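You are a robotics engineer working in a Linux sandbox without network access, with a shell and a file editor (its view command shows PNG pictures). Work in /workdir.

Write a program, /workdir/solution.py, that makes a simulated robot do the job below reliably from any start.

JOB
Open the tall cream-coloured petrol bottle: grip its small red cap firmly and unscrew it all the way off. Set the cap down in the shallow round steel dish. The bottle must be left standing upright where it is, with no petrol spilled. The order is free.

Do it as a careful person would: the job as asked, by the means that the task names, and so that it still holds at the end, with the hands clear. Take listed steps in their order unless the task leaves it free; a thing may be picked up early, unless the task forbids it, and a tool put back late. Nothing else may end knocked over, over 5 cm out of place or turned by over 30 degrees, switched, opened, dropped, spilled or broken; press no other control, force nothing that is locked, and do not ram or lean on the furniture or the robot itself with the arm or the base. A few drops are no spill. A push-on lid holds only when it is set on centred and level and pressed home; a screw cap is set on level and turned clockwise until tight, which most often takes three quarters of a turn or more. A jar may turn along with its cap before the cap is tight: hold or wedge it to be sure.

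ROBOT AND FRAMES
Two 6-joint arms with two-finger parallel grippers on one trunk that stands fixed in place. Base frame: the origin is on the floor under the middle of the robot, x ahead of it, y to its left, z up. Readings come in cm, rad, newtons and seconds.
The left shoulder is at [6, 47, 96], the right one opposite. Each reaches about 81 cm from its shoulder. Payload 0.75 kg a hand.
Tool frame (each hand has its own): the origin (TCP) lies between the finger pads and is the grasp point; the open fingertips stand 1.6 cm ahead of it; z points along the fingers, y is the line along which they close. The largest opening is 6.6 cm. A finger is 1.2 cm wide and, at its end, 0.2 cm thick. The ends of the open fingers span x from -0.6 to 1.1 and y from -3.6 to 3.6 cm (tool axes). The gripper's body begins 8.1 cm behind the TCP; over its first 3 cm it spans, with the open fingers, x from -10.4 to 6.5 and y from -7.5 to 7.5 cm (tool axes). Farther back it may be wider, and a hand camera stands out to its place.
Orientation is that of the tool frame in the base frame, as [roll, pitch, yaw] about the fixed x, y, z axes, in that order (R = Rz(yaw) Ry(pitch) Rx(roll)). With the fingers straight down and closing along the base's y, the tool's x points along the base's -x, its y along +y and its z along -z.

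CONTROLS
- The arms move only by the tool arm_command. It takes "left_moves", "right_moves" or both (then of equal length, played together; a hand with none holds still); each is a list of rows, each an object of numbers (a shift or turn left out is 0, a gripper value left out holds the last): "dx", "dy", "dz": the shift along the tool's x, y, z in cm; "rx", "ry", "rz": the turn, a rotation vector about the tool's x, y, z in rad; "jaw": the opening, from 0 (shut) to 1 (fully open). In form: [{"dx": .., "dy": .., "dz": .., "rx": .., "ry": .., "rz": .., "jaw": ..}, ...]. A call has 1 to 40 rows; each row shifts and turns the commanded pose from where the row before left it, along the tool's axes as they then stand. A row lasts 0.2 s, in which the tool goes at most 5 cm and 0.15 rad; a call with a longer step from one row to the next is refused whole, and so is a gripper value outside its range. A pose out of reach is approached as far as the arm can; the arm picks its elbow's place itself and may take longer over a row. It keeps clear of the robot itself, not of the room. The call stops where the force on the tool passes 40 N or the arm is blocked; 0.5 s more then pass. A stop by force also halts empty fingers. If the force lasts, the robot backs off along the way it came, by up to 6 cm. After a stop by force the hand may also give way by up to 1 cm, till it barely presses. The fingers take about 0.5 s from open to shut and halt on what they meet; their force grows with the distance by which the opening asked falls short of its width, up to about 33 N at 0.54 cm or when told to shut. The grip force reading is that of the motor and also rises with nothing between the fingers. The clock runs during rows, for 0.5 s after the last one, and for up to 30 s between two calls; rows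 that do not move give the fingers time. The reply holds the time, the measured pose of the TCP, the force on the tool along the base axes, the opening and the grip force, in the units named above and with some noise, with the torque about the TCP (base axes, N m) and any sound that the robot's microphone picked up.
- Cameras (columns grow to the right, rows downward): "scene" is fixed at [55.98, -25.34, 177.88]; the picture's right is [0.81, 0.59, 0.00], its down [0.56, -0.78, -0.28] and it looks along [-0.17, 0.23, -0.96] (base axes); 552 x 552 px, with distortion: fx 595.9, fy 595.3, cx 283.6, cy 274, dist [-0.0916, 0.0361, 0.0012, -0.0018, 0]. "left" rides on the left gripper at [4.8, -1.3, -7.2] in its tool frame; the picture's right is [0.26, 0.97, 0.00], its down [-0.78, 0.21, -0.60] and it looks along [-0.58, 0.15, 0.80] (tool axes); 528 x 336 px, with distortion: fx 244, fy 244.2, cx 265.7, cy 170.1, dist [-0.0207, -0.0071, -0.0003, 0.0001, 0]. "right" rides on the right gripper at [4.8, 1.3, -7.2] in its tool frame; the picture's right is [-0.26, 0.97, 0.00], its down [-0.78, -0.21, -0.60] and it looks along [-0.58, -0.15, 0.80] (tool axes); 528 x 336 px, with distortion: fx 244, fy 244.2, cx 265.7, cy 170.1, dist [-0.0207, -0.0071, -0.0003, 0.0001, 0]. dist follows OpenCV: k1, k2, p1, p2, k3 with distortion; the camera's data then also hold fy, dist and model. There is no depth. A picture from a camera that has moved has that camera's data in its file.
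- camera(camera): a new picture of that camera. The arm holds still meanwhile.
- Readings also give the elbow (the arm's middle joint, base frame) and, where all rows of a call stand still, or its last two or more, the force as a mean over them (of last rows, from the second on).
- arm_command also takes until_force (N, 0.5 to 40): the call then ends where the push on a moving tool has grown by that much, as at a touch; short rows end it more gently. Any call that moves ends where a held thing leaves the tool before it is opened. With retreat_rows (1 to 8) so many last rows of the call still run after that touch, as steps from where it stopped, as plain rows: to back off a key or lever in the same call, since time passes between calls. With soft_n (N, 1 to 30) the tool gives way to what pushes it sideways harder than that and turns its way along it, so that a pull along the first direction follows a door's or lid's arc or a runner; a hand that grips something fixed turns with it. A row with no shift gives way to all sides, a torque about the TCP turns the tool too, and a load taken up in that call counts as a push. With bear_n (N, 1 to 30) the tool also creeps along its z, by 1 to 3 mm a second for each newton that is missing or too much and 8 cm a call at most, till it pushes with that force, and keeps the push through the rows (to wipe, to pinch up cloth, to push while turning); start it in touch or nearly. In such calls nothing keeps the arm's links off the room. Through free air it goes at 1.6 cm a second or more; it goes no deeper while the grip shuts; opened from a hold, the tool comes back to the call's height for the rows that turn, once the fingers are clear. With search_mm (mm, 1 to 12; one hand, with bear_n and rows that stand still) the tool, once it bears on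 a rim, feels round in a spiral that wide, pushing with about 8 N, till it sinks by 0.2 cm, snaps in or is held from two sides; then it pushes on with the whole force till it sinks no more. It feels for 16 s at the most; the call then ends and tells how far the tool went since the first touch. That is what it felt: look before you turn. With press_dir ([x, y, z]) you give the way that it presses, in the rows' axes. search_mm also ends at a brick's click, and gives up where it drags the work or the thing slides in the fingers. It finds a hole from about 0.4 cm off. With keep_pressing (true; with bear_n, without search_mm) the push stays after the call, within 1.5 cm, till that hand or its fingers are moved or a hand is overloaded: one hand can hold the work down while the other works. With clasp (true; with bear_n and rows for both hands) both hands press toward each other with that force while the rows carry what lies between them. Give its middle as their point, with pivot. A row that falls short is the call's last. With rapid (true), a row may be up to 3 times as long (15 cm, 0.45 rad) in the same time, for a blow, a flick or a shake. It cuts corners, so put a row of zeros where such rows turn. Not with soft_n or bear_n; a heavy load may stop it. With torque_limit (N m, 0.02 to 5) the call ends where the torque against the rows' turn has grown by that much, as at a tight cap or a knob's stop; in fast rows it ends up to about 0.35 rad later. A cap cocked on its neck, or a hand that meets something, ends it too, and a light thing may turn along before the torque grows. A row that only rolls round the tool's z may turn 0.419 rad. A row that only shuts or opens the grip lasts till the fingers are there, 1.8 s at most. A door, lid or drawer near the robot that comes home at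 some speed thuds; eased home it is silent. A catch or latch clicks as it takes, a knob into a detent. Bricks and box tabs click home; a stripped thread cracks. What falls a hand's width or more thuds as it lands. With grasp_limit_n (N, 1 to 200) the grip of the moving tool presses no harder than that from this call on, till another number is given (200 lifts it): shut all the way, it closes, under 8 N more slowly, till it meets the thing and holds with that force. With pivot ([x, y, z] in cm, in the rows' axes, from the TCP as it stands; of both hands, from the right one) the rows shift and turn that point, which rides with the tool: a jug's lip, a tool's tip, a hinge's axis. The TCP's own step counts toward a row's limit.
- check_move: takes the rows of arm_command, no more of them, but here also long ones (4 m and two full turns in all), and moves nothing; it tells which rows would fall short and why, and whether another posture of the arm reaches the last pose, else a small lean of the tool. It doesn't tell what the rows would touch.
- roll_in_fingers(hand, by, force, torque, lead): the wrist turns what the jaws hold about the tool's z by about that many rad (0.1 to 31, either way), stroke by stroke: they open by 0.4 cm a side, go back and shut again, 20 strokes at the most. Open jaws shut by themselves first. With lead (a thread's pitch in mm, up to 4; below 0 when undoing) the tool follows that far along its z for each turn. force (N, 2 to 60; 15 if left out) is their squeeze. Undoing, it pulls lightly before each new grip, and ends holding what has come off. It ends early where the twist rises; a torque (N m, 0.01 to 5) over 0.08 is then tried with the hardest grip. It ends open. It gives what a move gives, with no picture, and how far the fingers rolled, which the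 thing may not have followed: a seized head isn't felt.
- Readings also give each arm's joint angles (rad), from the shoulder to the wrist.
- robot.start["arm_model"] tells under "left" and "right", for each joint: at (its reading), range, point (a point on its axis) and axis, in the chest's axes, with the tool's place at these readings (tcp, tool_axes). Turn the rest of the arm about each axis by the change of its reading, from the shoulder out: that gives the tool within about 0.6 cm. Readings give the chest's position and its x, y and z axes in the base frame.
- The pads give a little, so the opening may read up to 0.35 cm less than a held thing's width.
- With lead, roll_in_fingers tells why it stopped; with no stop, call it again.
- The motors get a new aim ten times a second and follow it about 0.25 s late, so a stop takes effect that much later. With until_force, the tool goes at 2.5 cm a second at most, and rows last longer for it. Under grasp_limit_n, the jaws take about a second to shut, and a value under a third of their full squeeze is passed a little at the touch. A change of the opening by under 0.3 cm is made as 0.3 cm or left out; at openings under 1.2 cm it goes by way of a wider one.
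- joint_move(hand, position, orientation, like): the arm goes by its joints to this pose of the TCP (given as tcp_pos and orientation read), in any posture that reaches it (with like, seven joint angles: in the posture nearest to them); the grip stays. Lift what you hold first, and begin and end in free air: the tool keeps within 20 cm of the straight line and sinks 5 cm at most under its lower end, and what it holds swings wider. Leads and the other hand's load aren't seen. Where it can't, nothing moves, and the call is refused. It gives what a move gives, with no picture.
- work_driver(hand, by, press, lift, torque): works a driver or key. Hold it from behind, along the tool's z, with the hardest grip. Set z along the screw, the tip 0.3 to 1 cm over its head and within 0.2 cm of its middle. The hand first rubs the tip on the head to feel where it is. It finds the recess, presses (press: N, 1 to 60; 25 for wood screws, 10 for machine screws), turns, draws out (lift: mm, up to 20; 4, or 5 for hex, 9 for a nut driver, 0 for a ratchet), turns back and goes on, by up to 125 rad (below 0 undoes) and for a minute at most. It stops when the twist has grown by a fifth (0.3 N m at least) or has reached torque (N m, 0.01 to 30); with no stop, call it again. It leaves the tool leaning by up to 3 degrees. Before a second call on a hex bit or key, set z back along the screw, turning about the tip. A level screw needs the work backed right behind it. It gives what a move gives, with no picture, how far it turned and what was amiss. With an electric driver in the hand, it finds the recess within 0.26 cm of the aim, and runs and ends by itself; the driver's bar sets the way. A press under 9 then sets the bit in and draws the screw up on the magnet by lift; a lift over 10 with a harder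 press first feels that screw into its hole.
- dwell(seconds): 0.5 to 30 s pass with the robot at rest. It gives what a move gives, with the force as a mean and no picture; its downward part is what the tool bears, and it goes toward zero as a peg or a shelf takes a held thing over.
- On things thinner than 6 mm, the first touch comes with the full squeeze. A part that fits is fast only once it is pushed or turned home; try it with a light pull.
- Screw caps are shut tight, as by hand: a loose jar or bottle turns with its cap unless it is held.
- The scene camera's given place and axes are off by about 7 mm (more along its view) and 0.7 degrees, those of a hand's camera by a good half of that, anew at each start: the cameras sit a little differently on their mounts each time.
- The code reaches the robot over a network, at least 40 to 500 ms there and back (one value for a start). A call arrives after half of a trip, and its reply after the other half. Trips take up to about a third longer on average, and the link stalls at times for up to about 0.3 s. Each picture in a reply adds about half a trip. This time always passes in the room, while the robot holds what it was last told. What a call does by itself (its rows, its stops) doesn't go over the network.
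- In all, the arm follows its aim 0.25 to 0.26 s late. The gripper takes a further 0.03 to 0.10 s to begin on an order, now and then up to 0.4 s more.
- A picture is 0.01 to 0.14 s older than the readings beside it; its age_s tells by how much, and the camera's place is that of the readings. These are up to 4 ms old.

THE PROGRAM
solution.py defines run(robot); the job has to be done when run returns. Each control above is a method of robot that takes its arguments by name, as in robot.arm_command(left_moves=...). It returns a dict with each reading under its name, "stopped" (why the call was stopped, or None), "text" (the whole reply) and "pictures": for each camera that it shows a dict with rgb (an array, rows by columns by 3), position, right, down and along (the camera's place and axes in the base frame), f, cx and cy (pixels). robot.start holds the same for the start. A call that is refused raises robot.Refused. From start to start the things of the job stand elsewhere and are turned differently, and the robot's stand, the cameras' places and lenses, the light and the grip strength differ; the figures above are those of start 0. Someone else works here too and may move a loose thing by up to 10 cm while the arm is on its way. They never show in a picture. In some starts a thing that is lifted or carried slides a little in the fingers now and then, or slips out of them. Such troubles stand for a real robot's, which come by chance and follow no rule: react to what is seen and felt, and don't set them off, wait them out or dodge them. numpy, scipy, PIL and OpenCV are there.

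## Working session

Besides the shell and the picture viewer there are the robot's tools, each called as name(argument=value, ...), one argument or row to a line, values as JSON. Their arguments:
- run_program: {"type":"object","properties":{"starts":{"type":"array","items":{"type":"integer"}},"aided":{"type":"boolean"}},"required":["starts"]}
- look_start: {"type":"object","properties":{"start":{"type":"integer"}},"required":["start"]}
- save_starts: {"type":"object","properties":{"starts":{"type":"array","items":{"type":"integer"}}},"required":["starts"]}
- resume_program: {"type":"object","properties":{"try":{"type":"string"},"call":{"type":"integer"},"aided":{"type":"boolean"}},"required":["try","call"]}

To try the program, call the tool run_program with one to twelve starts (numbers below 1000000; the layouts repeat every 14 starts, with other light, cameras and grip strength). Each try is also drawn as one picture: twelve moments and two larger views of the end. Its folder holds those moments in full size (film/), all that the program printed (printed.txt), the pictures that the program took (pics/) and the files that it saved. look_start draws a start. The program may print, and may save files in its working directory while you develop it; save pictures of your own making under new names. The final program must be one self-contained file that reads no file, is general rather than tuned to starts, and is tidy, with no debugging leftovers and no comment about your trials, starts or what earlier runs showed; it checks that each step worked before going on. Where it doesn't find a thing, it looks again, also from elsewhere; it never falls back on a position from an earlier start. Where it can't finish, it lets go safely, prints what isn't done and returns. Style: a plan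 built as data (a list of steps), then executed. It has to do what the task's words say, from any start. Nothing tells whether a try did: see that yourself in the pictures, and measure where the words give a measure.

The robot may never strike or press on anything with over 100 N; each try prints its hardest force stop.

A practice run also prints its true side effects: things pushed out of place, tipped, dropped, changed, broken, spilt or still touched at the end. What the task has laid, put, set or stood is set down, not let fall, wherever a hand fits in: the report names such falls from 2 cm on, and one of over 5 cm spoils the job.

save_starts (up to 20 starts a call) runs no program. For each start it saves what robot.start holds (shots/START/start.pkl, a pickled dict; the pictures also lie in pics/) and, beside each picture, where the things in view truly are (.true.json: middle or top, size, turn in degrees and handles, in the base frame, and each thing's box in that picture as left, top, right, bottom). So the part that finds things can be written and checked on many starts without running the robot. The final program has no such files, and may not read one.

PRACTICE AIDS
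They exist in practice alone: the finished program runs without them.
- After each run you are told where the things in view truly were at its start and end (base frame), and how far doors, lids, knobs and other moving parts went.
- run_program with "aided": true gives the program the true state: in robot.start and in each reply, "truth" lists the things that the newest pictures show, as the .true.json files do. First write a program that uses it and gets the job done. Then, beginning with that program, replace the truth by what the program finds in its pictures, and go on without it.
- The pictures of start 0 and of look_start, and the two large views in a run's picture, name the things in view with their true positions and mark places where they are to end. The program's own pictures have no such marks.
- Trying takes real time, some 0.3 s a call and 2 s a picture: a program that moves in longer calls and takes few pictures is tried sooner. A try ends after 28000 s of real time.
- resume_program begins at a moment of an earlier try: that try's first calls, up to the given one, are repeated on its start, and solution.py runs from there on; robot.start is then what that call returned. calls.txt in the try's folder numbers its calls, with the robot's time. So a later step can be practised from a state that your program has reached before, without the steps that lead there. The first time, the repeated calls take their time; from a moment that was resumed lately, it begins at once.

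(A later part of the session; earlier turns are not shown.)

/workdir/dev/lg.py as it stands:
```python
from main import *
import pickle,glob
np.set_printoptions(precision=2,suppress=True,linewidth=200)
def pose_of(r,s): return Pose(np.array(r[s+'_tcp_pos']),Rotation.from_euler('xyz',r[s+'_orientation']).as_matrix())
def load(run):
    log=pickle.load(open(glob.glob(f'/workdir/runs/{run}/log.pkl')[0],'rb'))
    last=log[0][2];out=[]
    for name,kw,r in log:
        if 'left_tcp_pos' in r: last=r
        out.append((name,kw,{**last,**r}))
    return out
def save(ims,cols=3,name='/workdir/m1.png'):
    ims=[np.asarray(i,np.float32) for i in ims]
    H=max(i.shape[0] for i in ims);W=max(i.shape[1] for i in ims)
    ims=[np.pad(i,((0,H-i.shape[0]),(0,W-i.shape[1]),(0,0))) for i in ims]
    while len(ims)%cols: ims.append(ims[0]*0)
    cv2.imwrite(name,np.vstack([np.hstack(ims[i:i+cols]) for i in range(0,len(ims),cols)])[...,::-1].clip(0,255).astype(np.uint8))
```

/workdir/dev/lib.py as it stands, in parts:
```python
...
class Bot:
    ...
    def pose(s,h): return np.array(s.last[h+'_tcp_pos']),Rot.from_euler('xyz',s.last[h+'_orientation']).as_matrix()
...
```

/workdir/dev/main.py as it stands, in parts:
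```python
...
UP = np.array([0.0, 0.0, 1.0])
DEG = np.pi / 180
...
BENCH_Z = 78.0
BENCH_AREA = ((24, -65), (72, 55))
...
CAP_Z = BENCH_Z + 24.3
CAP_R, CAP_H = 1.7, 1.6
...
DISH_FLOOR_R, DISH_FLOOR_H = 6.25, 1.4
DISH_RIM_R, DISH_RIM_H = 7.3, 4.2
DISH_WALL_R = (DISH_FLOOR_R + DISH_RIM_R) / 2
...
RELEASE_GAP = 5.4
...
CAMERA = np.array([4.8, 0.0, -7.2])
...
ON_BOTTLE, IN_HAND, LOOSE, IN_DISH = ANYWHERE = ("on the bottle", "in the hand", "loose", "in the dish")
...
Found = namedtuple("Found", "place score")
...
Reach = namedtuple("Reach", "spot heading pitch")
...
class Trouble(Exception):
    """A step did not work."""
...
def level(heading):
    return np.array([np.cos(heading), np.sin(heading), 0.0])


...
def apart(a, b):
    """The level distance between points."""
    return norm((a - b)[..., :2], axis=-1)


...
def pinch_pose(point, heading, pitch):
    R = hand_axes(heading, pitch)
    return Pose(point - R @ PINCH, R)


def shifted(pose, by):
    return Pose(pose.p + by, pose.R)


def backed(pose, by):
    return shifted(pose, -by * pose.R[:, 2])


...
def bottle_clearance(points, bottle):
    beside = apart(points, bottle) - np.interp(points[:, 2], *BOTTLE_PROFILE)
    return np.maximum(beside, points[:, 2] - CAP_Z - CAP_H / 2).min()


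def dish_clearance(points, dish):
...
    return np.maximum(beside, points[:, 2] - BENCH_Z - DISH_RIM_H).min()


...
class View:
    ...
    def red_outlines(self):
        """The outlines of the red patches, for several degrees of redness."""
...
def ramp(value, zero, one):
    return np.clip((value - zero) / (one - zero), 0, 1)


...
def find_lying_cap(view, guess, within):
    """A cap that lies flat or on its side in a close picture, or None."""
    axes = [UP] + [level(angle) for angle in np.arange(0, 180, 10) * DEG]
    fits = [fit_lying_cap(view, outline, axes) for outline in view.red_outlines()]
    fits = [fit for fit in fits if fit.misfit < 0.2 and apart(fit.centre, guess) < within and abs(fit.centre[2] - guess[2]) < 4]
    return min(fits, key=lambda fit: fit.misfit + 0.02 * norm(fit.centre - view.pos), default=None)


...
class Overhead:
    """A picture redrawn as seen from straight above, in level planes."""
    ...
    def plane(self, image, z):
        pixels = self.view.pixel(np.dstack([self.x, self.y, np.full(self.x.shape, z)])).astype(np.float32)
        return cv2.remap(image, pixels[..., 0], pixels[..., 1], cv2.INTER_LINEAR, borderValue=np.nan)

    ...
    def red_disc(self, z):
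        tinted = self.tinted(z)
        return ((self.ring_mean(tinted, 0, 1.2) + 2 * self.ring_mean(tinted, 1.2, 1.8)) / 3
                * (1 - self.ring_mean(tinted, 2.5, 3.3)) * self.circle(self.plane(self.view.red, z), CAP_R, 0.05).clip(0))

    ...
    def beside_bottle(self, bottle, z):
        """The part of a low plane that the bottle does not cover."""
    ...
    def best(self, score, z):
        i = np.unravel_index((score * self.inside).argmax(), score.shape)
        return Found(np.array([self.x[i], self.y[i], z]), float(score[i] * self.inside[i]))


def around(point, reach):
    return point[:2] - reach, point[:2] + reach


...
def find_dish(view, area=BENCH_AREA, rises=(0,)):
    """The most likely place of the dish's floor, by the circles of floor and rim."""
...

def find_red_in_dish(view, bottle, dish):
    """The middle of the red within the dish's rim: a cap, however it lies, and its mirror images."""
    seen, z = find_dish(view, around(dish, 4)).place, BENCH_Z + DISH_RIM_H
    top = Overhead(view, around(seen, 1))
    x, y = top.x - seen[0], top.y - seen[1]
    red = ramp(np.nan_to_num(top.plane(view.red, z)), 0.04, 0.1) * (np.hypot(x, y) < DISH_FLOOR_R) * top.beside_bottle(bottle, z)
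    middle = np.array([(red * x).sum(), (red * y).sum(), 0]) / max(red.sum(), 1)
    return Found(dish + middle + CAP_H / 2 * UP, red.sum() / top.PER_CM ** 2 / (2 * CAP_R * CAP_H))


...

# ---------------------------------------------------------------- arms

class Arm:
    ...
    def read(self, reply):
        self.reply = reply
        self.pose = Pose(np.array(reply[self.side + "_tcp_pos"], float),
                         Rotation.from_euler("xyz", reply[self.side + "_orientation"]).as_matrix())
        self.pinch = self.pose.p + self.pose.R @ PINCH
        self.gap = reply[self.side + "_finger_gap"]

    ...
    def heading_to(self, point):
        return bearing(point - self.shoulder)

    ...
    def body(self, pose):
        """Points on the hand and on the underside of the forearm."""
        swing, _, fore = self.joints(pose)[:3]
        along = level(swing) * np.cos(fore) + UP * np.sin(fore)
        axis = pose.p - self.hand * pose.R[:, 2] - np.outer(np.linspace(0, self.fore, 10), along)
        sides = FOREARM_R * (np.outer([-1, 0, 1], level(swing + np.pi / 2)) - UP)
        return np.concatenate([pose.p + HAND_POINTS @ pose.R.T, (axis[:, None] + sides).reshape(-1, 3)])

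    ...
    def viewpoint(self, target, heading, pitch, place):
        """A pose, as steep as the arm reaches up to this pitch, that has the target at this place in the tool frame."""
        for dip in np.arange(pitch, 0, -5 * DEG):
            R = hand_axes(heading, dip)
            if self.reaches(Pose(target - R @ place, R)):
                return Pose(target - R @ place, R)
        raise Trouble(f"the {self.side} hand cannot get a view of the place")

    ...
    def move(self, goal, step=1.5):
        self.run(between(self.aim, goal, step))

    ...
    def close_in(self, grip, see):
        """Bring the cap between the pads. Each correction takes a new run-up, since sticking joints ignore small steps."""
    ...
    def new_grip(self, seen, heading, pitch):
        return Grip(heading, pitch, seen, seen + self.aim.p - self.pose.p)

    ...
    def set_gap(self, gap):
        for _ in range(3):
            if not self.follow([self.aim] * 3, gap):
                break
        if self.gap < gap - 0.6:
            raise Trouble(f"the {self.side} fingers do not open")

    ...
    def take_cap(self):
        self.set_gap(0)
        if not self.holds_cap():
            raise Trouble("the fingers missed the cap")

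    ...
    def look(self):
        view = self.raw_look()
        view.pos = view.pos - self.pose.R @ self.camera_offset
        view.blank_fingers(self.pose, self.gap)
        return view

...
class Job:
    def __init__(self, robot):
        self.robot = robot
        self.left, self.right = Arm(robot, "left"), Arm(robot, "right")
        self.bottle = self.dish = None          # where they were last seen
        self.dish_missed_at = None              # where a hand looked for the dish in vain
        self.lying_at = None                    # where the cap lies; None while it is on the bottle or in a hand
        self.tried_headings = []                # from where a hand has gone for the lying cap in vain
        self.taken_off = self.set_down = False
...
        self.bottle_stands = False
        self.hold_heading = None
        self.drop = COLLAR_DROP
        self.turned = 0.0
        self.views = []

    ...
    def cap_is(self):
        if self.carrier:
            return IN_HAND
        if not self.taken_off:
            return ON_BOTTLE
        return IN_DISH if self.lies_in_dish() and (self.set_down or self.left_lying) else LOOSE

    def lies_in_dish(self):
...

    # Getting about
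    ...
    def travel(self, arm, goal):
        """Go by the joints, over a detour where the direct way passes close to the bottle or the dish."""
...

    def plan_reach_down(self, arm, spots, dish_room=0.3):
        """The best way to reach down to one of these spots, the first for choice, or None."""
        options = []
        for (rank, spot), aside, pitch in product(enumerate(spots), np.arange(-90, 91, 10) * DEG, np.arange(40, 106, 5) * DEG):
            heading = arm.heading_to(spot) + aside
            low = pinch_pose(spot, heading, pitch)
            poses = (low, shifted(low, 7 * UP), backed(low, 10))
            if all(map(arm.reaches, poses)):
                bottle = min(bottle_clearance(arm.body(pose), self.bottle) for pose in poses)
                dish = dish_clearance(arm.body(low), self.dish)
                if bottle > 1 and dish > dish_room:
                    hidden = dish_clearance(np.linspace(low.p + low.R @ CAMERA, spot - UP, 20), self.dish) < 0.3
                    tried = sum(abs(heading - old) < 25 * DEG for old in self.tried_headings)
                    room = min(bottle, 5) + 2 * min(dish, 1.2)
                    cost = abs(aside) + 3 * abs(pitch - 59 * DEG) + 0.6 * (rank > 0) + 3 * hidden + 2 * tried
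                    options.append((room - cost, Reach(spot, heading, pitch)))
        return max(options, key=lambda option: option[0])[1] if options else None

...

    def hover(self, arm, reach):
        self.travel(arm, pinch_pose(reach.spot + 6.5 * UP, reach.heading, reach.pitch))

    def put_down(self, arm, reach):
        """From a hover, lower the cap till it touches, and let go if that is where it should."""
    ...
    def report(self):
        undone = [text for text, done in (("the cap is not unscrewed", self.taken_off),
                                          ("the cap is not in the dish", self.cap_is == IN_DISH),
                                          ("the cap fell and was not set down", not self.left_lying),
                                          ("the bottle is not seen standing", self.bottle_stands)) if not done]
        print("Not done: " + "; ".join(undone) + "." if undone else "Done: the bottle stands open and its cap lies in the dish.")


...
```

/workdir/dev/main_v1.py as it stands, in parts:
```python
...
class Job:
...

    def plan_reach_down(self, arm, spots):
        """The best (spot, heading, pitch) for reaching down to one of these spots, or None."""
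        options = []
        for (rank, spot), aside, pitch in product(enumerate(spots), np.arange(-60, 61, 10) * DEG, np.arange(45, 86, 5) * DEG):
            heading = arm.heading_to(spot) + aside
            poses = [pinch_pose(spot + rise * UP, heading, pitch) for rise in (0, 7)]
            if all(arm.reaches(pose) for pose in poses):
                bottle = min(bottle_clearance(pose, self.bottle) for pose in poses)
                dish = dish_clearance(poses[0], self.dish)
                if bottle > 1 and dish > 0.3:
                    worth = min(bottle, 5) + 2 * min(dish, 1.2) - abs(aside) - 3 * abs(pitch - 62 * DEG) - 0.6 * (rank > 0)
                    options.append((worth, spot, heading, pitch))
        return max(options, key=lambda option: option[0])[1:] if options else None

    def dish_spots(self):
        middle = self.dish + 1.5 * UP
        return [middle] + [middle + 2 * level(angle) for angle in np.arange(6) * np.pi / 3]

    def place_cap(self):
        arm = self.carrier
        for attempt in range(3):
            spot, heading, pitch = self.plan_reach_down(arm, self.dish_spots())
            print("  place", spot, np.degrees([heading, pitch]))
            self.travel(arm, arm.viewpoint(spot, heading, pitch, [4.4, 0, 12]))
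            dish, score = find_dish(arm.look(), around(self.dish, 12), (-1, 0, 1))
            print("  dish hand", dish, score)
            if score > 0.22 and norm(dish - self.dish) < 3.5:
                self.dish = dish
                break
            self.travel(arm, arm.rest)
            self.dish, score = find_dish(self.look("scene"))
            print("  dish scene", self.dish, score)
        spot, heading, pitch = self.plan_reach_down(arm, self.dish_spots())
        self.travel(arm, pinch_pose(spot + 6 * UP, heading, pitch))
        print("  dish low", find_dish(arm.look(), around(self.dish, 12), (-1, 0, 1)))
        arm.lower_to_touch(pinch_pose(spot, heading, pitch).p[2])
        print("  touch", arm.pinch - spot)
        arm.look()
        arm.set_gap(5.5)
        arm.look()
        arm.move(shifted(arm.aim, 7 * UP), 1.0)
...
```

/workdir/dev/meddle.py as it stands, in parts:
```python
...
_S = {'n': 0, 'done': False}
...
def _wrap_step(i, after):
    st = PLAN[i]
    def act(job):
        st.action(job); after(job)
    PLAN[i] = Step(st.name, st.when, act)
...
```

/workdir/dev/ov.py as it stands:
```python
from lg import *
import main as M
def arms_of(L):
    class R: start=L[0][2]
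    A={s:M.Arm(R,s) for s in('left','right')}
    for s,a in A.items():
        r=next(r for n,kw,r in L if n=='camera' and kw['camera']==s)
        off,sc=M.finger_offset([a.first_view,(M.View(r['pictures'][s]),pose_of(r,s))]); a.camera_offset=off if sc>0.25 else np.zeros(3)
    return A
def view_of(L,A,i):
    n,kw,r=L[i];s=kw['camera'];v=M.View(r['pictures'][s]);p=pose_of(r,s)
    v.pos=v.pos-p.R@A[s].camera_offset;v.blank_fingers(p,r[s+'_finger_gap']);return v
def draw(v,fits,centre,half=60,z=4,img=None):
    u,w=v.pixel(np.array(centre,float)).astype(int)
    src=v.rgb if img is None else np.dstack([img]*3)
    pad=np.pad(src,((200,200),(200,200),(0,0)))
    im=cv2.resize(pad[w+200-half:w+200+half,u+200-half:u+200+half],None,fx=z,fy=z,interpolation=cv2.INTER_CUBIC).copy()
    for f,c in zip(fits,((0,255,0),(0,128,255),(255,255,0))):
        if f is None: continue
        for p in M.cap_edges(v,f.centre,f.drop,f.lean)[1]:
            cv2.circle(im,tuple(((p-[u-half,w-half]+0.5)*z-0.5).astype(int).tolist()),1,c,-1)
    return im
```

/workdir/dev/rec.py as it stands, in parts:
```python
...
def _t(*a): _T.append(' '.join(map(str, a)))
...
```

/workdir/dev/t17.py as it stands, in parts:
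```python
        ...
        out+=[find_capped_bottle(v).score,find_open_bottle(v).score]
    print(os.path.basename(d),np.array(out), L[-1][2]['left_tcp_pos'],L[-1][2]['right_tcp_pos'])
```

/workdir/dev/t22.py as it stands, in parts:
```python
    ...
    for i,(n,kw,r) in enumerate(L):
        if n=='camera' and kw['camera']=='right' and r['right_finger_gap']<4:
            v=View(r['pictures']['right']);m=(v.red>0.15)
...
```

run_program(
  starts=[57,60,45,67,69,75,76,70],
  aided=true,
)

```text
start 57: the program ran to its end; ended at 386 s after 174 calls; force stops 0; side effects: screw dish was pushed out of place; petrol bottle/cap was dropped, not set down; picture: runs/020_start57/film.png
truly, at the start (base frame, cm): petrol bottle middle [44.2, -2.9, 90.4], turned -13.0 degrees; lid middle [44.2, -2.9, 102.3], turned -13.0 degrees; screw dish middle [40.9, -25.0, 80.1], turned 109.0 degrees
truly, at the end (base frame, cm): petrol bottle middle [44.4, -2.9, 90.4], turned -10.0 degrees; lid middle [46.2, -14.6, 78.8], turned -98.0 degrees; screw dish middle [40.7, -22.2, 80.1], turned 74.0 degrees
scenario 1 ('drop', ['place_cap', 'travel'], 1, 0.3)
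Could not set the cap down in the dish: the cap slipped out of the fingers.
Could not pick the cap up: the right camera does not see the lying cap.
Could not pick the cap up: the right camera does not see the lying cap.
Could not pick the cap up: the right camera does not see the lying cap.
Could not pick the cap up: the right camera does not see the lying cap.
Could not pick the cap up: the right camera does not see the lying cap.
Could not pick the cap up: the right camera does not see the lying cap.
Not done: the cap is not in the dish.

start 60: the program ran to its end; ended at 246 s after 117 calls; force stops 0; side effects: none; picture: runs/020_start60/film.png
truly, at the start (base frame, cm): petrol bottle middle [37.2, 8.0, 90.4], turned -85.0 degrees; lid middle [37.2, 8.0, 102.3], turned -85.0 degrees; screw dish middle [40.7, -13.2, 80.1], turned -158.0 degrees
truly, at the end (base frame, cm): petrol bottle middle [37.0, 8.2, 90.4], turned -72.0 degrees; lid middle [40.2, -14.1, 80.2], turned 172.0 degrees; screw dish middle [40.6, -13.1, 80.1], turned -158.0 degrees
scenario 4 ('drop', ['lift_cap', 'move'], 1, 0.0)
Could not unscrew the cap and lift it off: the cap slipped out of the fingers.
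Done: the bottle stands open and its cap lies in the dish.

start 45: the program ran to its end; ended at 219 s after 103 calls; force stops 0; side effects: petrol bottle/cap was dropped, not set down; picture: runs/020_start45/film.png
truly, at the start (base frame, cm): petrol bottle middle [41.4, 3.7, 90.4], turned -102.0 degrees; lid middle [41.4, 3.7, 102.3], turned -102.0 degrees; screw dish middle [39.2, -13.0, 80.1], turned 0.0 degrees
truly, at the end (base frame, cm): petrol bottle middle [41.5, 3.6, 90.4], turned -101.0 degrees; lid middle [41.8, -16.1, 80.2], turned 176.0 degrees; screw dish middle [39.2, -13.0, 80.1], turned 0.0 degrees
scenario 3 ('drop', ['place_cap', 'travel'], 1, 0.5)
Could not set the cap down in the dish: the cap slipped out of the fingers.
Could not pick the cap up: the cap lies out of reach.
Could not pick the cap up: the cap lies out of reach.
Could not pick the cap up: the cap lies out of reach.
Could not pick the cap up: the cap lies out of reach.
Could not pick the cap up: the cap lies out of reach.
Could not pick the cap up: the cap lies out of reach.
Not done: the cap is not in the dish.

start 67: the program ran to its end; ended at 202 s after 98 calls; force stops 0; side effects: none; picture: runs/020_start67/film.png
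truly, at the start (base frame, cm): petrol bottle middle [44.9, 15.4, 90.4], turned -80.0 degrees; lid middle [44.9, 15.4, 102.3], turned -80.0 degrees; screw dish middle [36.1, -11.5, 80.1], turned 7.0 degrees
truly, at the end (base frame, cm): petrol bottle middle [45.1, 15.4, 90.4], turned -80.0 degrees; lid middle [35.4, -12.1, 80.2], turned 178.0 degrees; screw dish middle [36.0, -11.5, 80.1], turned 8.0 degrees
scenario 11 ('put', (0, 6.5))
Could not set the cap down in the dish: the right camera does not see the dish.
Done: the bottle stands open and its cap lies in the dish.

start 69: the program ran to its end; ended at 331 s after 158 calls; force stops 0; side effects: petrol bottle/cap was dropped, not set down; picture: runs/020_start69/film.png
truly, at the start (base frame, cm): petrol bottle middle [46.3, 5.9, 90.4], turned -92.0 degrees; lid middle [46.3, 5.9, 102.3], turned -92.0 degrees; screw dish middle [43.8, -16.9, 80.1], turned 125.0 degrees
truly, at the end (base frame, cm): petrol bottle middle [46.4, 6.0, 90.4], turned -91.0 degrees; lid middle [15.0, -8.0, 6.3], turned -3.0 degrees; screw dish middle [43.8, -16.9, 80.1], turned 125.0 degrees
truly, parts that move: toolbox hasp turns from 186 (shut) to 0 (open) degrees: -0 at the start, -0 to -0 on the way, -0 at the end
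scenario 13 ('drop', ['place_cap', 'travel'], 1, 0.3)
Could not set the cap down in the dish: the cap slipped out of the fingers.
Could not find the bottle, the cap and the dish: the cap is not found.
Could not find the bottle, the cap and the dish: the cap is not found.
Could not find the bottle, the cap and the dish: the cap is not found.
Could not find the bottle, the cap and the dish: the cap is not found.
Could not find the bottle, the cap and the dish: the cap is not found.
Could not find the bottle, the cap and the dish: the cap is not found.
Not done: the cap is not in the dish.

start 75: the program ran to its end; ended at 188 s after 86 calls; force stops 0; side effects: none; picture: runs/020_start75/film.png
truly, at the start (base frame, cm): petrol bottle middle [46.3, 12.5, 90.4], turned -28.0 degrees; lid middle [46.3, 12.5, 102.3], turned -28.0 degrees; screw dish middle [42.9, -13.4, 80.1], turned 122.0 degrees
truly, at the end (base frame, cm): petrol bottle middle [46.4, 12.3, 90.4], turned -26.0 degrees; lid middle [44.9, -14.1, 80.2], turned -137.0 degrees; screw dish middle [43.1, -13.7, 80.1], turned 120.0 degrees
scenario 5 ('bottle', (7, -7))
Done: the bottle stands open and its cap lies in the dish.

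start 76: the program ran to its end; ended at 184 s after 83 calls; force stops 0; side effects: none; picture: runs/020_start76/film.png
truly, at the start (base frame, cm): petrol bottle middle [45.1, 10.8, 90.4], turned -123.0 degrees; lid middle [45.1, 10.8, 102.3], turned -123.0 degrees; screw dish middle [40.5, -31.0, 80.1], turned -72.0 degrees
truly, at the end (base frame, cm): petrol bottle middle [45.2, 10.7, 90.4], turned -124.0 degrees; lid middle [43.5, -31.6, 80.2], turned 80.0 degrees; screw dish middle [40.8, -31.3, 80.1], turned -75.0 degrees
scenario 6 ('dish', (7, 7))
Could not set the cap down in the dish: the right camera does not see the dish.
Done: the bottle stands open and its cap lies in the dish.

start 70: the program ran to its end; ended at 174 s after 76 calls; force stops 0; side effects: none; picture: runs/020_start70/film.png
truly, at the start (base frame, cm): petrol bottle middle [53.7, 0.6, 90.4], turned 119.0 degrees; lid middle [53.7, 0.6, 102.3], turned 119.0 degrees; screw dish middle [51.8, -16.5, 80.1], turned -106.0 degrees
truly, at the end (base frame, cm): petrol bottle middle [53.7, 0.6, 90.4], turned 119.0 degrees; lid middle [50.1, -18.3, 80.2], turned 48.0 degrees; screw dish middle [51.8, -16.5, 80.1], turned -106.0 degrees
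truly, parts that move: toolbox hasp turns from 186 (shut) to 0 (open) degrees: -0 at the start, -0 to -0 on the way, -0 at the end
scenario 0 ('drop', ['put_down'], 3, 0.0)
Could not set the cap down in the dish: the cap slipped out of the fingers.
Not done: the cap fell and was not set down.
```

```bash
cd /workdir/runs && for k in 57 45 70; do echo == $k; sed -n '/MEDDLE/,$p' 020_start$k/trace.txt | grep -v " l n=" | grep -v "n=2 p" | cut -c1-170 | head -$([ $k = 57 ] && echo 130 || echo 42); done
```

```text
== 57
MEDDLE drop at row 4
      #50 t=120.3 r n=22 p=[39.77, -26.32, 94.03] F=15 gap=0.0  heard: thud
TROUBLE Trouble('the cap slipped out of the fingers')
STEP clear the view | cap loose
      #51 t=121.9 r n=3 p=[39.72, -26.37, 94.02] F=14 gap=6.58 
      #52 t=123.9 r n=7 p=[39.54, -26.35, 96.17] F=11 gap=6.58 
      #53 t=127.0 r n=12 p=[36.23, -28.46, 108.36] F=9 gap=6.58 
      #54 t=129.8 r n=11 p=[30.28, -47.23, 115.5] F=9 gap=6.58 
STEP find the bottle, the cap and the dish | cap loose
      #59 pic scene {'pet': ([44.3, -3.0, 90.4], -11.0, 0), 'lid': ([44.4, -16.1, 78.8], -104.0, 0)}
    find_dish ([ 42.  -24.5  79.4], 0.77)
    find_open_bottle ([ 45.08  -2.68 102.3 ], 0.31)
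    find_open_bottle ([ 45.08  -2.68 102.3 ], 0.31)
    find_dish ([ 42.  -24.5  79.4], 0.77)
    find_loose_cap ([ 45.75 -15.75  79.8 ], 0.92)
STEP pick the cap up | cap loose
    plan_reach_down right [ 45.75 -15.75  79.8 ][18.16 90.  ]
    plan_reach_down left None
    plan_reach_down right [ 42.  -24.5  81.1][31.99 65.  ]
    plan_reach_down right [ 45.75 -15.75  79.8 ][18.16 90.  ]
      #60 t=145.2 r n=3 p=[30.22, -47.23, 115.56] F=7 gap=5.38 
      #61 t=150.4 r n=23 p=[46.59, -15.76, 90.99] F=21 gap=5.38 
      #62 pic right 
    find_lying_cap ([ 43.8  -15.6   79.42], 0.06)
    plan_reach_down right [ 43.8  -15.6   80.07][-10.29  60.  ]
      #63 t=155.6 r n=21 p=[41.48, -15.14, 86.38] F=7 gap=5.38 
      #64 pic right 
    find_lying_cap ([ 43.64 -16.87  78.3 ], 0.03)
      #65 t=159.7 r n=16 p=[43.82, -17.21, 79.79] F=22 gap=5.47 
      #66 pic right {'lid': ([45.2, -15.3, 78.8], -104.0, 0), 'scr': ([40.7, -22.9, 81.9], 95.0, 31)}
    find_lying_cap ([ 45.6  -16.39  77.99], 0.15)
      #67 t=162.9 r n=12 p=[45.79, -15.88, 79.79] F=33 gap=5.52 
      #68 pic right {'pet': ([44.4, -2.9, 90.4], -10.0, 0), 'lid': ([46.4, -13.8, 78.8], -101.0, 0), 'scr': ([41.8, -20.9, 81.9], 77.0, 31)}
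    find_lying_cap None
      #69 pic right 
    find_lying_cap None
TROUBLE Trouble('the right camera does not see the lying cap')
STEP clear the view | cap loose
      #70 t=165.4 r n=7 p=[45.69, -16.18, 79.97] F=3 gap=5.36 
      #71 t=168.4 r n=12 p=[40.78, -15.56, 90.56] F=10 gap=5.38 
      #72 t=172.8 r n=19 p=[30.41, -47.16, 115.49] F=9 gap=5.38 
STEP find the bottle, the cap and the dish | cap loose
      #73 pic scene {'lid': ([46.2, -14.6, 78.8], -98.0, 0), 'scr': ([40.8, -22.0, 80.1], 75.0, 0)}
    find_dish ([ 42.   -21.75  79.4 ], 0.77)
    find_open_bottle ([ 45.33  -2.68 102.3 ], 0.16)
    find_capped_bottle ([ 45.83  -2.68 102.3 ], 0.00)
    find_open_bottle ([ 45.33  -2.68 102.3 ], 0.16)
      #74 t=176.0 r n=11 p=[33.87, -23.97, 116.69] F=20 gap=5.38 
      #75 pic right 
    find_open_bottle ([ 43.08  -1.43 102.3 ], 0.11)
      #76 t=177.8 r n=5 p=[31.89, -14.44, 116.47] F=22 gap=5.38 
      #77 pic right 
    find_open_bottle ([ 42.58  -2.68 102.3 ], 0.05)
      #78 t=179.5 r n=4 p=[29.96, -7.2, 116.47] F=29 gap=5.38 
      #79 pic right 
      #80 t=183.9 r n=18 p=[30.27, -47.07, 115.98] F=16 gap=5.38 
    find_open_bottle ([ 40.33  -3.18 102.3 ], 0.09)
      #82 pic left 
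    find_open_bottle ([ 37.83   3.57 102.3 ], 0.01)
      #84 pic left 
    find_open_bottle ([ 43.33  -2.93 102.3 ], 0.00)
      #86 pic left 
    find_open_bottle ([ 45.83   1.32 102.3 ], 0.00)
    find_dish ([ 42.   -21.75  79.4 ], 0.77)
    find_loose_cap ([ 47.5  -14.25  79.8 ], 0.93)
      #88 t=196.2 r n=3 p=[30.2, -47.06, 115.96] F=8 gap=6.58 
STEP pick the cap up | cap loose
    plan_reach_down right [ 47.5  -14.25  79.8 ][-41.73 105.  ]
    plan_reach_down left None
    plan_reach_down right [ 42.   -21.75  81.1 ][35.03 65.  ]
    plan_reach_down right [ 47.5  -14.25  79.8 ][-41.73 105.  ]
      #89 t=198.7 r n=3 p=[30.1, -47.06, 115.97] F=16 gap=5.38 
      #90 t=202.7 r n=17 p=[50.35, -17.14, 90.62] F=25 gap=5.38 
      #91 pic right 
    find_lying_cap ([ 46.   -13.97  80.18], 0.05)
    plan_reach_down right [ 46.   -13.97  80.83][79.54 40.  ]
      #92 t=211.7 r n=40 p=[45.28, -17.51, 84.62] F=19 gap=5.38 
      #93 t=213.0 r n=3 p=[45.16, -18.17, 84.42] F=19 gap=5.39 
      #94 pic right {'scr': ([40.8, -22.1, 80.1], 75.0, 0)}
    find_lying_cap None
      #95 pic right 
    find_lying_cap None
TROUBLE Trouble('the right camera does not see the lying cap')
STEP clear the view | cap loose
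      #96 t=215.4 r n=7 p=[45.08, -18.5, 86.52] F=10 gap=5.38 
      #97 t=218.4 r n=12 p=[43.95, -26.0, 96.44] F=12 gap=5.38 
      #98 t=223.9 r n=24 p=[30.19, -47.21, 115.44] F=10 gap=5.38 
STEP find the bottle, the cap and the dish | cap loose
      #99 pic scene 
    find_dish ([ 42.   -21.75  79.4 ], 0.76)
    find_open_bottle ([ 45.33  -2.68 102.3 ], 0.18)
    find_capped_bottle ([ 45.83  -2.68 102.3 ], 0.00)
    find_open_bottle ([ 45.33  -2.68 102.3 ], 0.18)
      #100 t=227.0 r n=11 p=[33.77, -24.07, 116.52] F=20 gap=5.38 
      #101 pic right 
    find_open_bottle ([ 43.08  -1.43 102.3 ], 0.08)
      #102 t=228.9 r n=5 p=[31.86, -14.44, 116.6] F=15 gap=5.38 
      #103 pic right 
    find_open_bottle ([ 42.33  -2.68 102.3 ], 0.03)
      #104 t=230.8 r n=4 p=[29.85, -7.25, 116.51] F=16 gap=5.38 
      #105 pic right 
      #106 t=235.2 r n=18 p=[30.36, -47.15, 116.14] F=15 gap=5.38 
    find_open_bottle ([ 40.33  -2.93 102.3 ], 0.11)
      #108 pic left 
    find_open_bottle ([ 37.58   3.57 102.3 ], 0.02)
      #110 pic left 
    find_open_bottle ([ 43.33  -2.93 102.3 ], 0.00)
      #112 pic left 
    find_open_bottle ([ 46.58   1.07 102.3 ], 0.00)
    find_dish ([ 42.   -21.75  79.4 ], 0.76)
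    find_loose_cap ([ 47.5  -14.25  79.8 ], 0.93)
      #114 t=247.3 r n=3 p=[30.25, -47.22, 116.12] F=11 gap=6.58 
STEP pick the cap up | cap loose
    plan_reach_down right [ 47.5  -14.25  79.8 ][-41.73 105.  ]
    plan_reach_down left None
    plan_reach_down right [ 42.   -21.75  81.1 ][35.03 65.  ]
    plan_reach_down right [ 47.5  -14.25  79.8 ][-41.73 105.  ]
      #115 t=250.0 r n=3 p=[30.21, -47.19, 116.1] F=17 gap=5.38 
      #116 t=254.0 r n=17 p=[50.29, -17.09, 90.51] F=27 gap=5.38 
      #117 pic right 
    find_lying_cap ([ 46.01 -13.98  80.21], 0.07)
    plan_reach_down right [ 46.01 -13.98  80.86][79.53 40.  ]
      #118 t=263.2 r n=40 p=[45.32, -17.59, 84.69] F=19 gap=5.38 
      #119 t=264.5 r n=3 p=[45.19, -18.28, 84.41] F=18 gap=5.38 
      #120 pic right {'scr': ([40.7, -22.1, 80.1], 74.0, 0)}
    find_lying_cap None
      #121 pic right 
    find_lying_cap None
TROUBLE Trouble('the right camera does not see the lying cap')
STEP clear the view | cap loose
== 45
MEDDLE drop at row 7
      #59 t=143.8 r n=21 p=[36.05, -14.76, 93.56] F=16 gap=0.0  heard: thud
TROUBLE Trouble('the cap slipped out of the fingers')
STEP clear the view | cap loose
      #60 t=145.4 r n=3 p=[36.05, -14.76, 93.57] F=15 gap=6.6 
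      #61 t=147.4 r n=7 p=[35.76, -15.1, 95.6] F=10 gap=6.6 
      #62 t=150.5 r n=12 p=[32.62, -18.71, 107.6] F=9 gap=6.6 
      #63 t=153.6 r n=12 p=[30.05, -47.26, 115.17] F=9 gap=6.6 
STEP find the bottle, the cap and the dish | cap loose
      #68 pic scene {'lid': ([41.8, -16.1, 80.2], 176.0, 180)}
    find_dish ([ 38.75 -12.    79.4 ], 0.69)
    find_open_bottle ([ 41.16   4.57 102.3 ], 0.46)
    find_open_bottle ([ 41.16   4.57 102.3 ], 0.46)
    find_dish ([ 38.75 -12.    79.4 ], 0.69)
    find_loose_cap ([ 41.5 -15.   79.8], 0.06)
      #69 t=169.0 r n=11 p=[33.47, -23.59, 116.46] F=13 gap=6.6 
      #70 pic right 
    find_dish ([ 38.5 -15.5  79.4], 0.44)
    find_loose_cap ([ 41.5  -17.25  79.8 ], 0.75)
      #71 t=170.9 r n=5 p=[31.79, -14.26, 116.61] F=24 gap=6.6 
      #72 pic right 
    find_dish ([ 40.  -14.5  79.4], 0.37)
    find_loose_cap ([ 42.75 -17.5   79.8 ], 0.62)
      #73 t=174.5 r n=14 p=[30.5, -47.18, 115.96] F=15 gap=6.6 
STEP pick the cap up | cap loose
    plan_reach_down right None
    plan_reach_down left None
TROUBLE Trouble('the cap lies out of reach')
STEP clear the view | cap loose
STEP find the bottle, the cap and the dish | cap loose
      #74 pic scene 
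    find_dish ([ 38.75 -12.    79.4 ], 0.69)
    find_open_bottle ([ 41.16   4.57 102.3 ], 0.46)
    find_open_bottle ([ 41.16   4.57 102.3 ], 0.46)
    find_dish ([ 38.75 -12.    79.4 ], 0.69)
    find_loose_cap ([ 41.5 -15.   79.8], 0.05)
      #75 t=177.8 r n=11 p=[33.58, -23.69, 116.49] F=20 gap=6.6 
      #76 pic right 
    find_dish ([ 38.5 -15.5  79.4], 0.44)
    find_loose_cap ([ 41.5  -17.25  79.8 ], 0.75)
      #77 t=179.7 r n=5 p=[31.72, -14.09, 116.33] F=23 gap=6.6 
      #78 pic right 
== 70
MEDDLE drop at row 0
      #66 t=151.6 r n=8 p=[51.09, -16.47, 83.72] F=6 gap=0.0 
TROUBLE Trouble('the cap slipped out of the fingers')
STEP clear the view | cap loose
      #67 t=153.5 r n=7 p=[50.56, -16.82, 84.0] F=9 gap=0.0 
      #68 t=156.5 r n=12 p=[47.4, -19.88, 96.21] F=11 gap=0.0 
      #69 t=160.3 r n=16 p=[30.09, -47.06, 115.68] F=8 gap=0.0 
STEP find the bottle, the cap and the dish | cap loose
      #74 pic scene {'lid': ([50.1, -18.3, 80.2], 48.0, 0)}
    find_dish ([ 51.   -15.75  79.4 ], 0.70)
    find_open_bottle ([ 52.92   1.08 102.3 ], 0.68)
    find_open_bottle ([ 52.92   1.08 102.3 ], 0.68)
    find_dish ([ 51.   -15.75  79.4 ], 0.70)
    find_loose_cap ([ 49.25 -17.75  79.8 ], 0.88)
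      #75 t=173.5 r n=3 p=[30.08, -47.18, 115.69] F=8 gap=6.6 
STEP pick the cap up | cap loose
    plan_reach_down right None
    plan_reach_down left None
STEP let go and draw the hands back | cap in the dish
STEP check the result | cap in the dish
      #76 pic scene 
    find_dish ([ 51.   -15.75  79.4 ], 0.70)
    find_open_bottle ([ 52.92   1.08 102.3 ], 0.68)
    find_open_bottle ([ 52.92   1.08 102.3 ], 0.68)
    find_dish ([ 51.   -15.75  79.4 ], 0.70)
    find_loose_cap ([ 49.25 -17.75  79.8 ], 0.88)
```

```bash
cd /workdir/dev && cat > t25.py <<'EOF'
from ov import *
ims=[]
for run in ('020_start57',):
    L=load(run);A=arms_of(L);prev=None
    for i,(n,kw,r) in enumerate(L):
        if n=='camera' and kw['camera']=='right' and r['right_tcp_pos'][2]<93 and r['right_finger_gap']>5 and r['right_tcp_pos']!=prev:
            prev=r['right_tcp_pos']
            v=view_of(L,A,i);im=v.rgb.copy()
            for o in v.red_outlines(): cv2.drawContours(im,[o],-1,(0,255,0),1)
            cv2.putText(im,str(i),(3,15),0,0.5,(0,255,0))
            ims.append(im)
save(ims[:12],3)
EOF
python t25.py
```

```text
(no output)
```

View /workdir/m1.png

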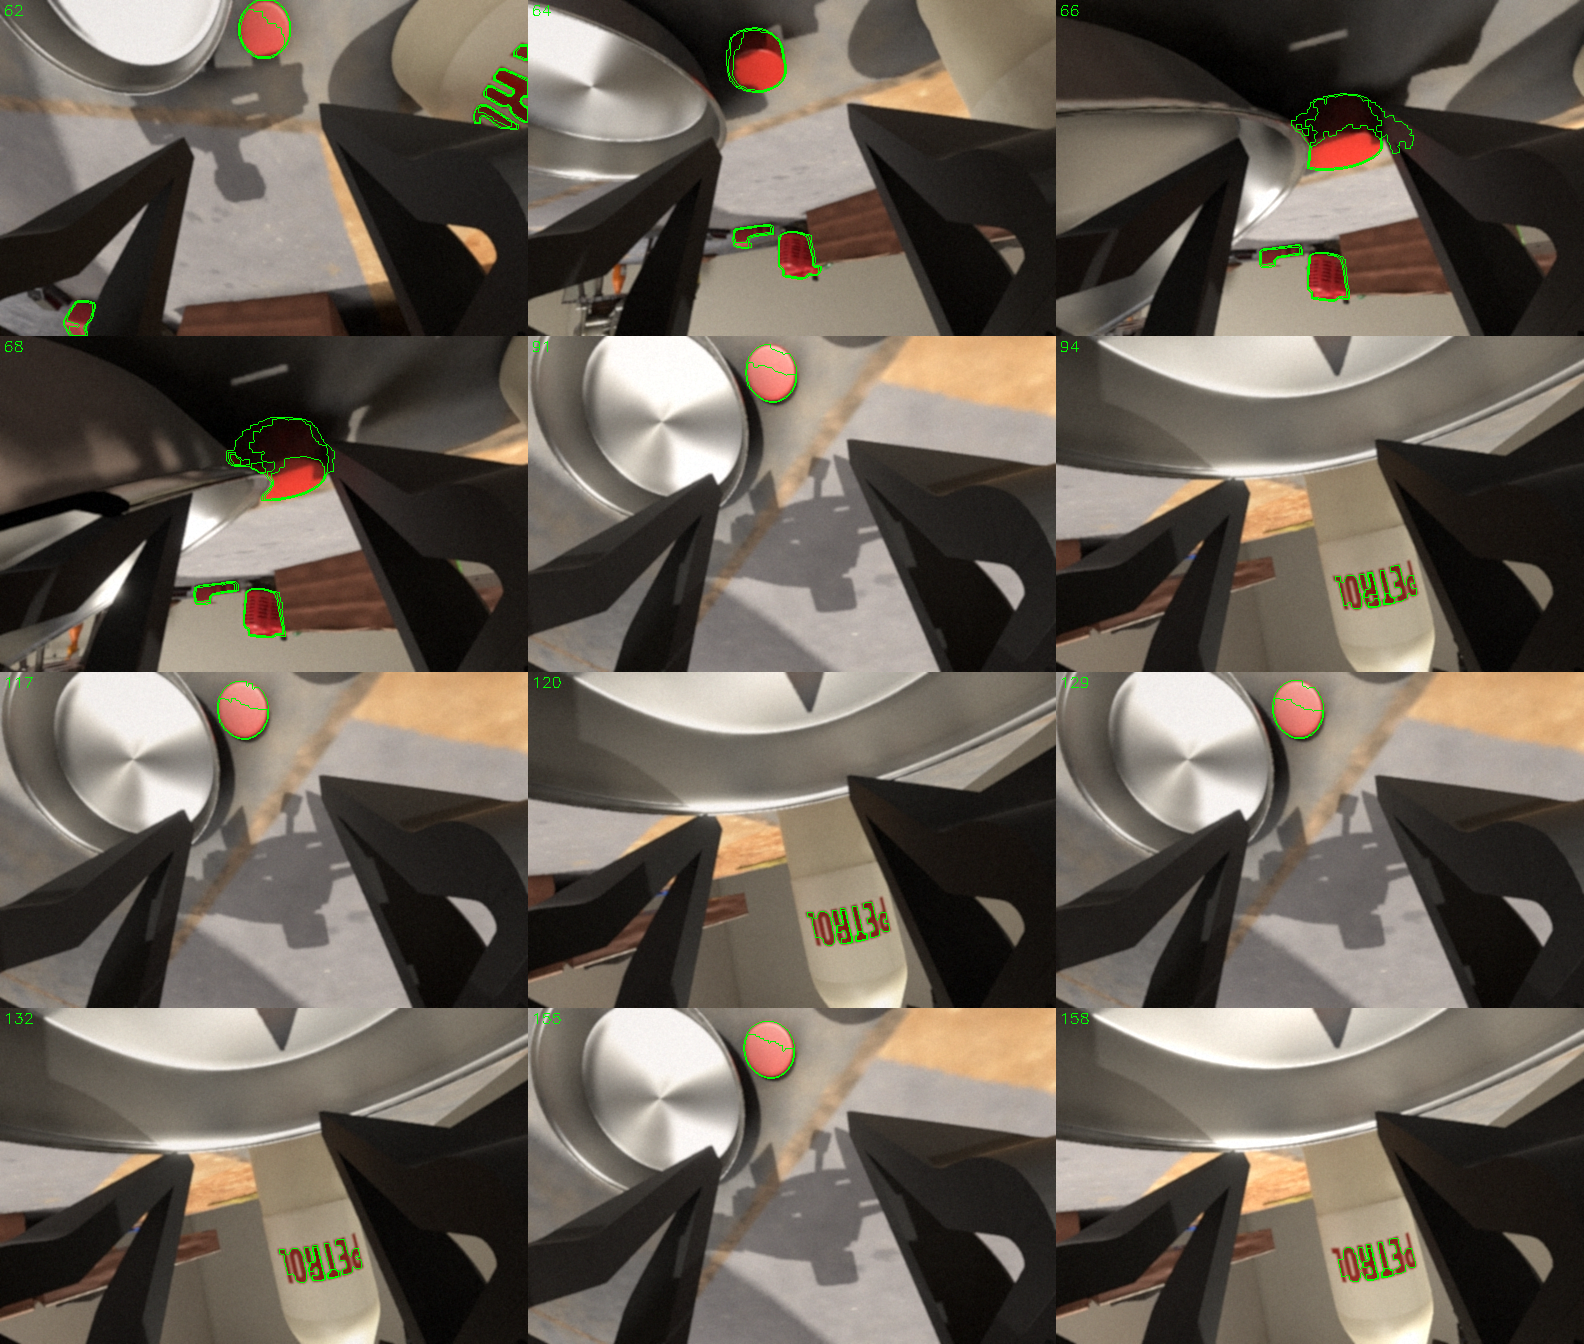

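```bash
cd /workdir/dev && python - <<'EOF'
s=open('main.py').read()
def rep(a,b):
    global s
    assert s.count(a)==1,(s.count(a),a)
    s=s.replace(a,b)
rep('''def dish_clearance(points, dish):
    beside = abs(apart(points, dish) - DISH_WALL_R) - (DISH_RIM_R - DISH_WALL_R)
''','''def dish_clearance(points, dish, solid=False):
    from_wall = apart(points, dish) - DISH_WALL_R
    beside = (from_wall if solid else abs(from_wall)) - (DISH_RIM_R - DISH_WALL_R)
''')
a=s.index('def find_red_in_dish(');b=s.index('# ---------------------------------------------------------------- arms')
s=s[:a]+'''def red_in_dish(view, bottle, dish):
    """The area of red within the dish's rim, as a share of what a cap on its side covers."""
    middle, z = find_dish(view, around(dish, 4)).place, BENCH_Z + DISH_RIM_H
    top = Overhead(view, around(middle, 1))
    within = (np.hypot(top.x - middle[0], top.y - middle[1]) < DISH_FLOOR_R) & top.beside_bottle(bottle, z)
    red = ramp(np.nan_to_num(top.plane(view.red, z)), 0.04, 0.1)
    return red[within].sum() / top.PER_CM ** 2 / (2 * CAP_R * CAP_H)


def find_loose_cap(view, bottle, dish):
    """The most likely place of a cap that lies on the bench or in the dish."""
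    share = red_in_dish(view, bottle, dish)
    if share > 0.3:
        return Found(dish + CAP_H / 2 * UP, share)
    top, z = Overhead(view, BENCH_AREA), BENCH_Z + CAP_H
    return top.best(top.red_disc(z) * top.beside_bottle(bottle, z), z)


'''+s[b:]
rep('''        self.left_lying = False                 # a cap that fell into the dish stays there if one try does not get it
''','')
rep('''        return IN_DISH if self.lies_in_dish() and (self.set_down or self.left_lying) else LOOSE

    def lies_in_dish(self):
        return self.lying_at is not None and apart(self.lying_at, self.dish) < DISH_WALL_R
''','''        return IN_DISH if self.lying_at is not None and self.over_dish(self.lying_at) else LOOSE

    def over_dish(self, point):
        return apart(point, self.dish) < DISH_WALL_R
''')
a=s.index('    def plan_reach_down(');b=s.index('    def hover(')
s=s[:a]+'''    def plan_reach_down(self, arm, spots):
        """The best way to reach down to one of these spots, the first for choice, or None."""
        options = []
        for (rank, spot), aside, pitch in product(enumerate(spots), np.arange(-90, 91, 10) * DEG, np.arange(40, 121, 5) * DEG):
            heading = arm.heading_to(spot) + aside
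            low = pinch_pose(spot, heading, pitch)
            poses = (low, shifted(low, 7 * UP), backed(low, 10))
            if not all(map(arm.reaches, poses)):
                continue
            bottle = min(bottle_clearance(arm.body(pose), self.bottle) for pose in poses)
            if self.over_dish(spot):
                dish = dish_clearance(arm.body(low), self.dish)
            else:
                sight = np.linspace(low.p + low.R @ CAMERA, spot, 20)
                dish = dish_clearance(np.concatenate([arm.body(low), arm.body(backed(low, 2)), sight]), self.dish, solid=True)
            if bottle > 1 and dish > 0.3:
                tried = sum(abs(heading - old) < 25 * DEG for old in self.tried_headings)
                room = min(bottle, 5) + 2 * min(dish, 1.2)
                cost = abs(aside) + 3 * abs(pitch - 59 * DEG) + 0.6 * (rank > 0) + tried
                options.append((room - cost, Reach(spot, heading, pitch)))
        return max(options, key=lambda option: option[0])[1] if options else None

    def plan_into_dish(self, arm):
        middle = self.dish + CAP_R * UP
        return self.plan_reach_down(arm, [middle] + [middle + 2 * level(angle) for angle in np.arange(6) * np.pi / 3])

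    def see_place_to_pinch(self, arm, guess, within):
        for _ in range(2):
            cap = find_lying_cap(arm.look(), guess, within)
            if cap:
                return cap.centre + 0.65 * UP
        raise Trouble(f"the {arm.side} camera does not see the lying cap")

    def pick_up_cap(self):
        self.set_down = False
        reaches = {arm: self.plan_reach_down(arm, [self.lying_at]) for arm in (self.right, self.left)}
        arms = [arm for arm in reaches if reaches[arm]]
        if not arms:
            raise Trouble("the cap lies out of reach")
        arm = next((arm for arm in arms if self.plan_into_dish(arm)), arms[0])
        spot, heading, pitch = reaches[arm]
        self.tried_headings.append(heading)
        arm.set_gap(RELEASE_GAP)
        self.travel(arm, arm.viewpoint(spot, heading, pitch, [1, 0, 11]))
        spot = self.see_place_to_pinch(arm, spot, 6)
        self.travel(arm, backed(pinch_pose(spot, heading, pitch), 6))
        arm.close_in(arm.new_grip(self.see_place_to_pinch(arm, spot, 4), heading, pitch), self.see_place_to_pinch)
        if arm.aim.p[2] < arm.pose.p[2] - 0.6:
            arm.move(shifted(arm.aim, 0.5 * UP))
        arm.take_cap()
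        arm.carrying, self.lying_at, self.tried_headings = True, None, []
        arm.move(shifted(arm.aim, 8 * UP), 1.0)

'''+s[b:]
rep('''("the cap fell and was not set down", not self.left_lying),''','''("the cap fell and was not set down", self.set_down or self.cap_is != IN_DISH),''')
open('main.py','w').write(s)
EOF
cat > t23.py <<'EOF'
from lg import *
import sys,json
from multiprocessing import Pool
def one(k):
    st=pickle.load(open(f'/workdir/shots/{k}/start.pkl','rb'))
    class R: start=st
    j=Job(R)
    t={x['name']:x for x in (lambda d:d if isinstance(d,list) else d.get('things',d))(json.load(open(f'/workdir/shots/{k}/pics/000_scene.true.json')))}
    j.bottle=np.array([*t['petrol bottle']['centre'][:2],CAP_Z]);j.dish=np.array([*t['screw dish']['centre'][:2],79.4])
    rows=[];cnt=np.zeros(2)
    for x in range(62,26,-2):
        row=''
        for y in range(16,-42,-2):
            s=np.array([x,y,BENCH_Z+1.6])
            if apart(s,j.bottle)<5.8: row+='B';continue
            d=apart(s,j.dish)
            if d<8: row+='D';continue
            if min(apart(s,j.bottle+t*(j.dish-j.bottle)) for t in np.linspace(0,1,11))>13: row+=' ';continue
            if j.plan_reach_down(j.right,[s]): row+='.';cnt[0]+=1
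            elif j.plan_reach_down(j.left,[s]): row+='l';cnt[0]+=1
            else: row+='X';cnt[1]+=1
        rows.append('%3d '%x+row)
    return k,'\n'.join(rows),cnt
if __name__=='__main__':
    with Pool(2) as p:
        for k,s,c in p.imap(one,[1,10]): print(k,c);print(s)
EOF
time python t23.py
```

```text
1 [159.  39.]
 62                              
 60                              
 58                              
 56        lXXX...               
 54       llXXXX.........        
 52      lllXXXX............     
 50     lllXXXXXX.............   
 48     lllXBBBBX......DDDD...   
 46     lllBBBBBBXXX.XDDDDDD...  
 44    llllBBBBBBXXXXDDDDDDDD..  
 42     lllBBBBBBXXXXDDDDDDDD..  
 40     lllXBBBBXXXXXDDDDDDDD..  
 38     .....XX......DDDDDDDD..  
 36      .............DDDDDD...  
 34       .............DDDD....  
 32         ..................   
 30              ............    
 28                     ..       
10 [103.  68.]
 62 lXXXXXXXXXXXXXDDDDDX..       
 60 lXXXXXXXXXXXXDDDDDDD...      
 58 lXXXXXXXX.XXXDDDDDDDX..      
 56 lXBBBXXXXXXXXDDDDDDDD..      
 54 lBBBBBXXXX.XXDDDDDDDX..      
 52 XBBBBBBXXX..XDDDDDDD...      
 50 XBBBBBBXX....XDDDDDX..       
 48 lBBBBBXX.......DDD....       
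 46 lXBBBX...............        
 44 llll...............          
 42 ll.............              
 40 ..........                   
 38    ..                        
 36                              
 34                              
 32                              
 30                              
 28                              
real	0m36.722s
user	0m56.460s
sys	0m0.074s
```

```bash
cd /workdir/dev && cat >> meddle.py <<'EOF'
def _lay(job):
    sc = _S.get('sc')
    if sc and sc[0] == 'lay' and not _S['done']:
        _S['done'] = True; _t('MEDDLE', sc)
        spot = job.dish + [*sc[1], 0]; spot[2] = BENCH_Z + CAP_R
        reach = job.plan_reach_down(job.carrier, [spot])
        arm = job.carrier
        job.hover(arm, reach); job.put_down(arm, reach)
        raise Trouble('staged')
_wrap_step(3, _lay)
EOF
cat > sc.py <<'EOF'
_SC = {1: ('lay', (-7, 8)),
       3: ('drop', ['place_cap', 'travel'], 1, 0.5),
       4: ('lay', (0, -10.5)),
       6: ('lay', (3, 10.5)),
       7: ('lay', (-10.5, 0)),
       8: ('lay', (-4, 10)),
       11: ('lay', (10.5, 0)),
       13: ('lay', (-8, -7)),
       }
EOF
cat main.py rec.py meddle.py sc.py > ../solution.py
```

```text
(no output)
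```

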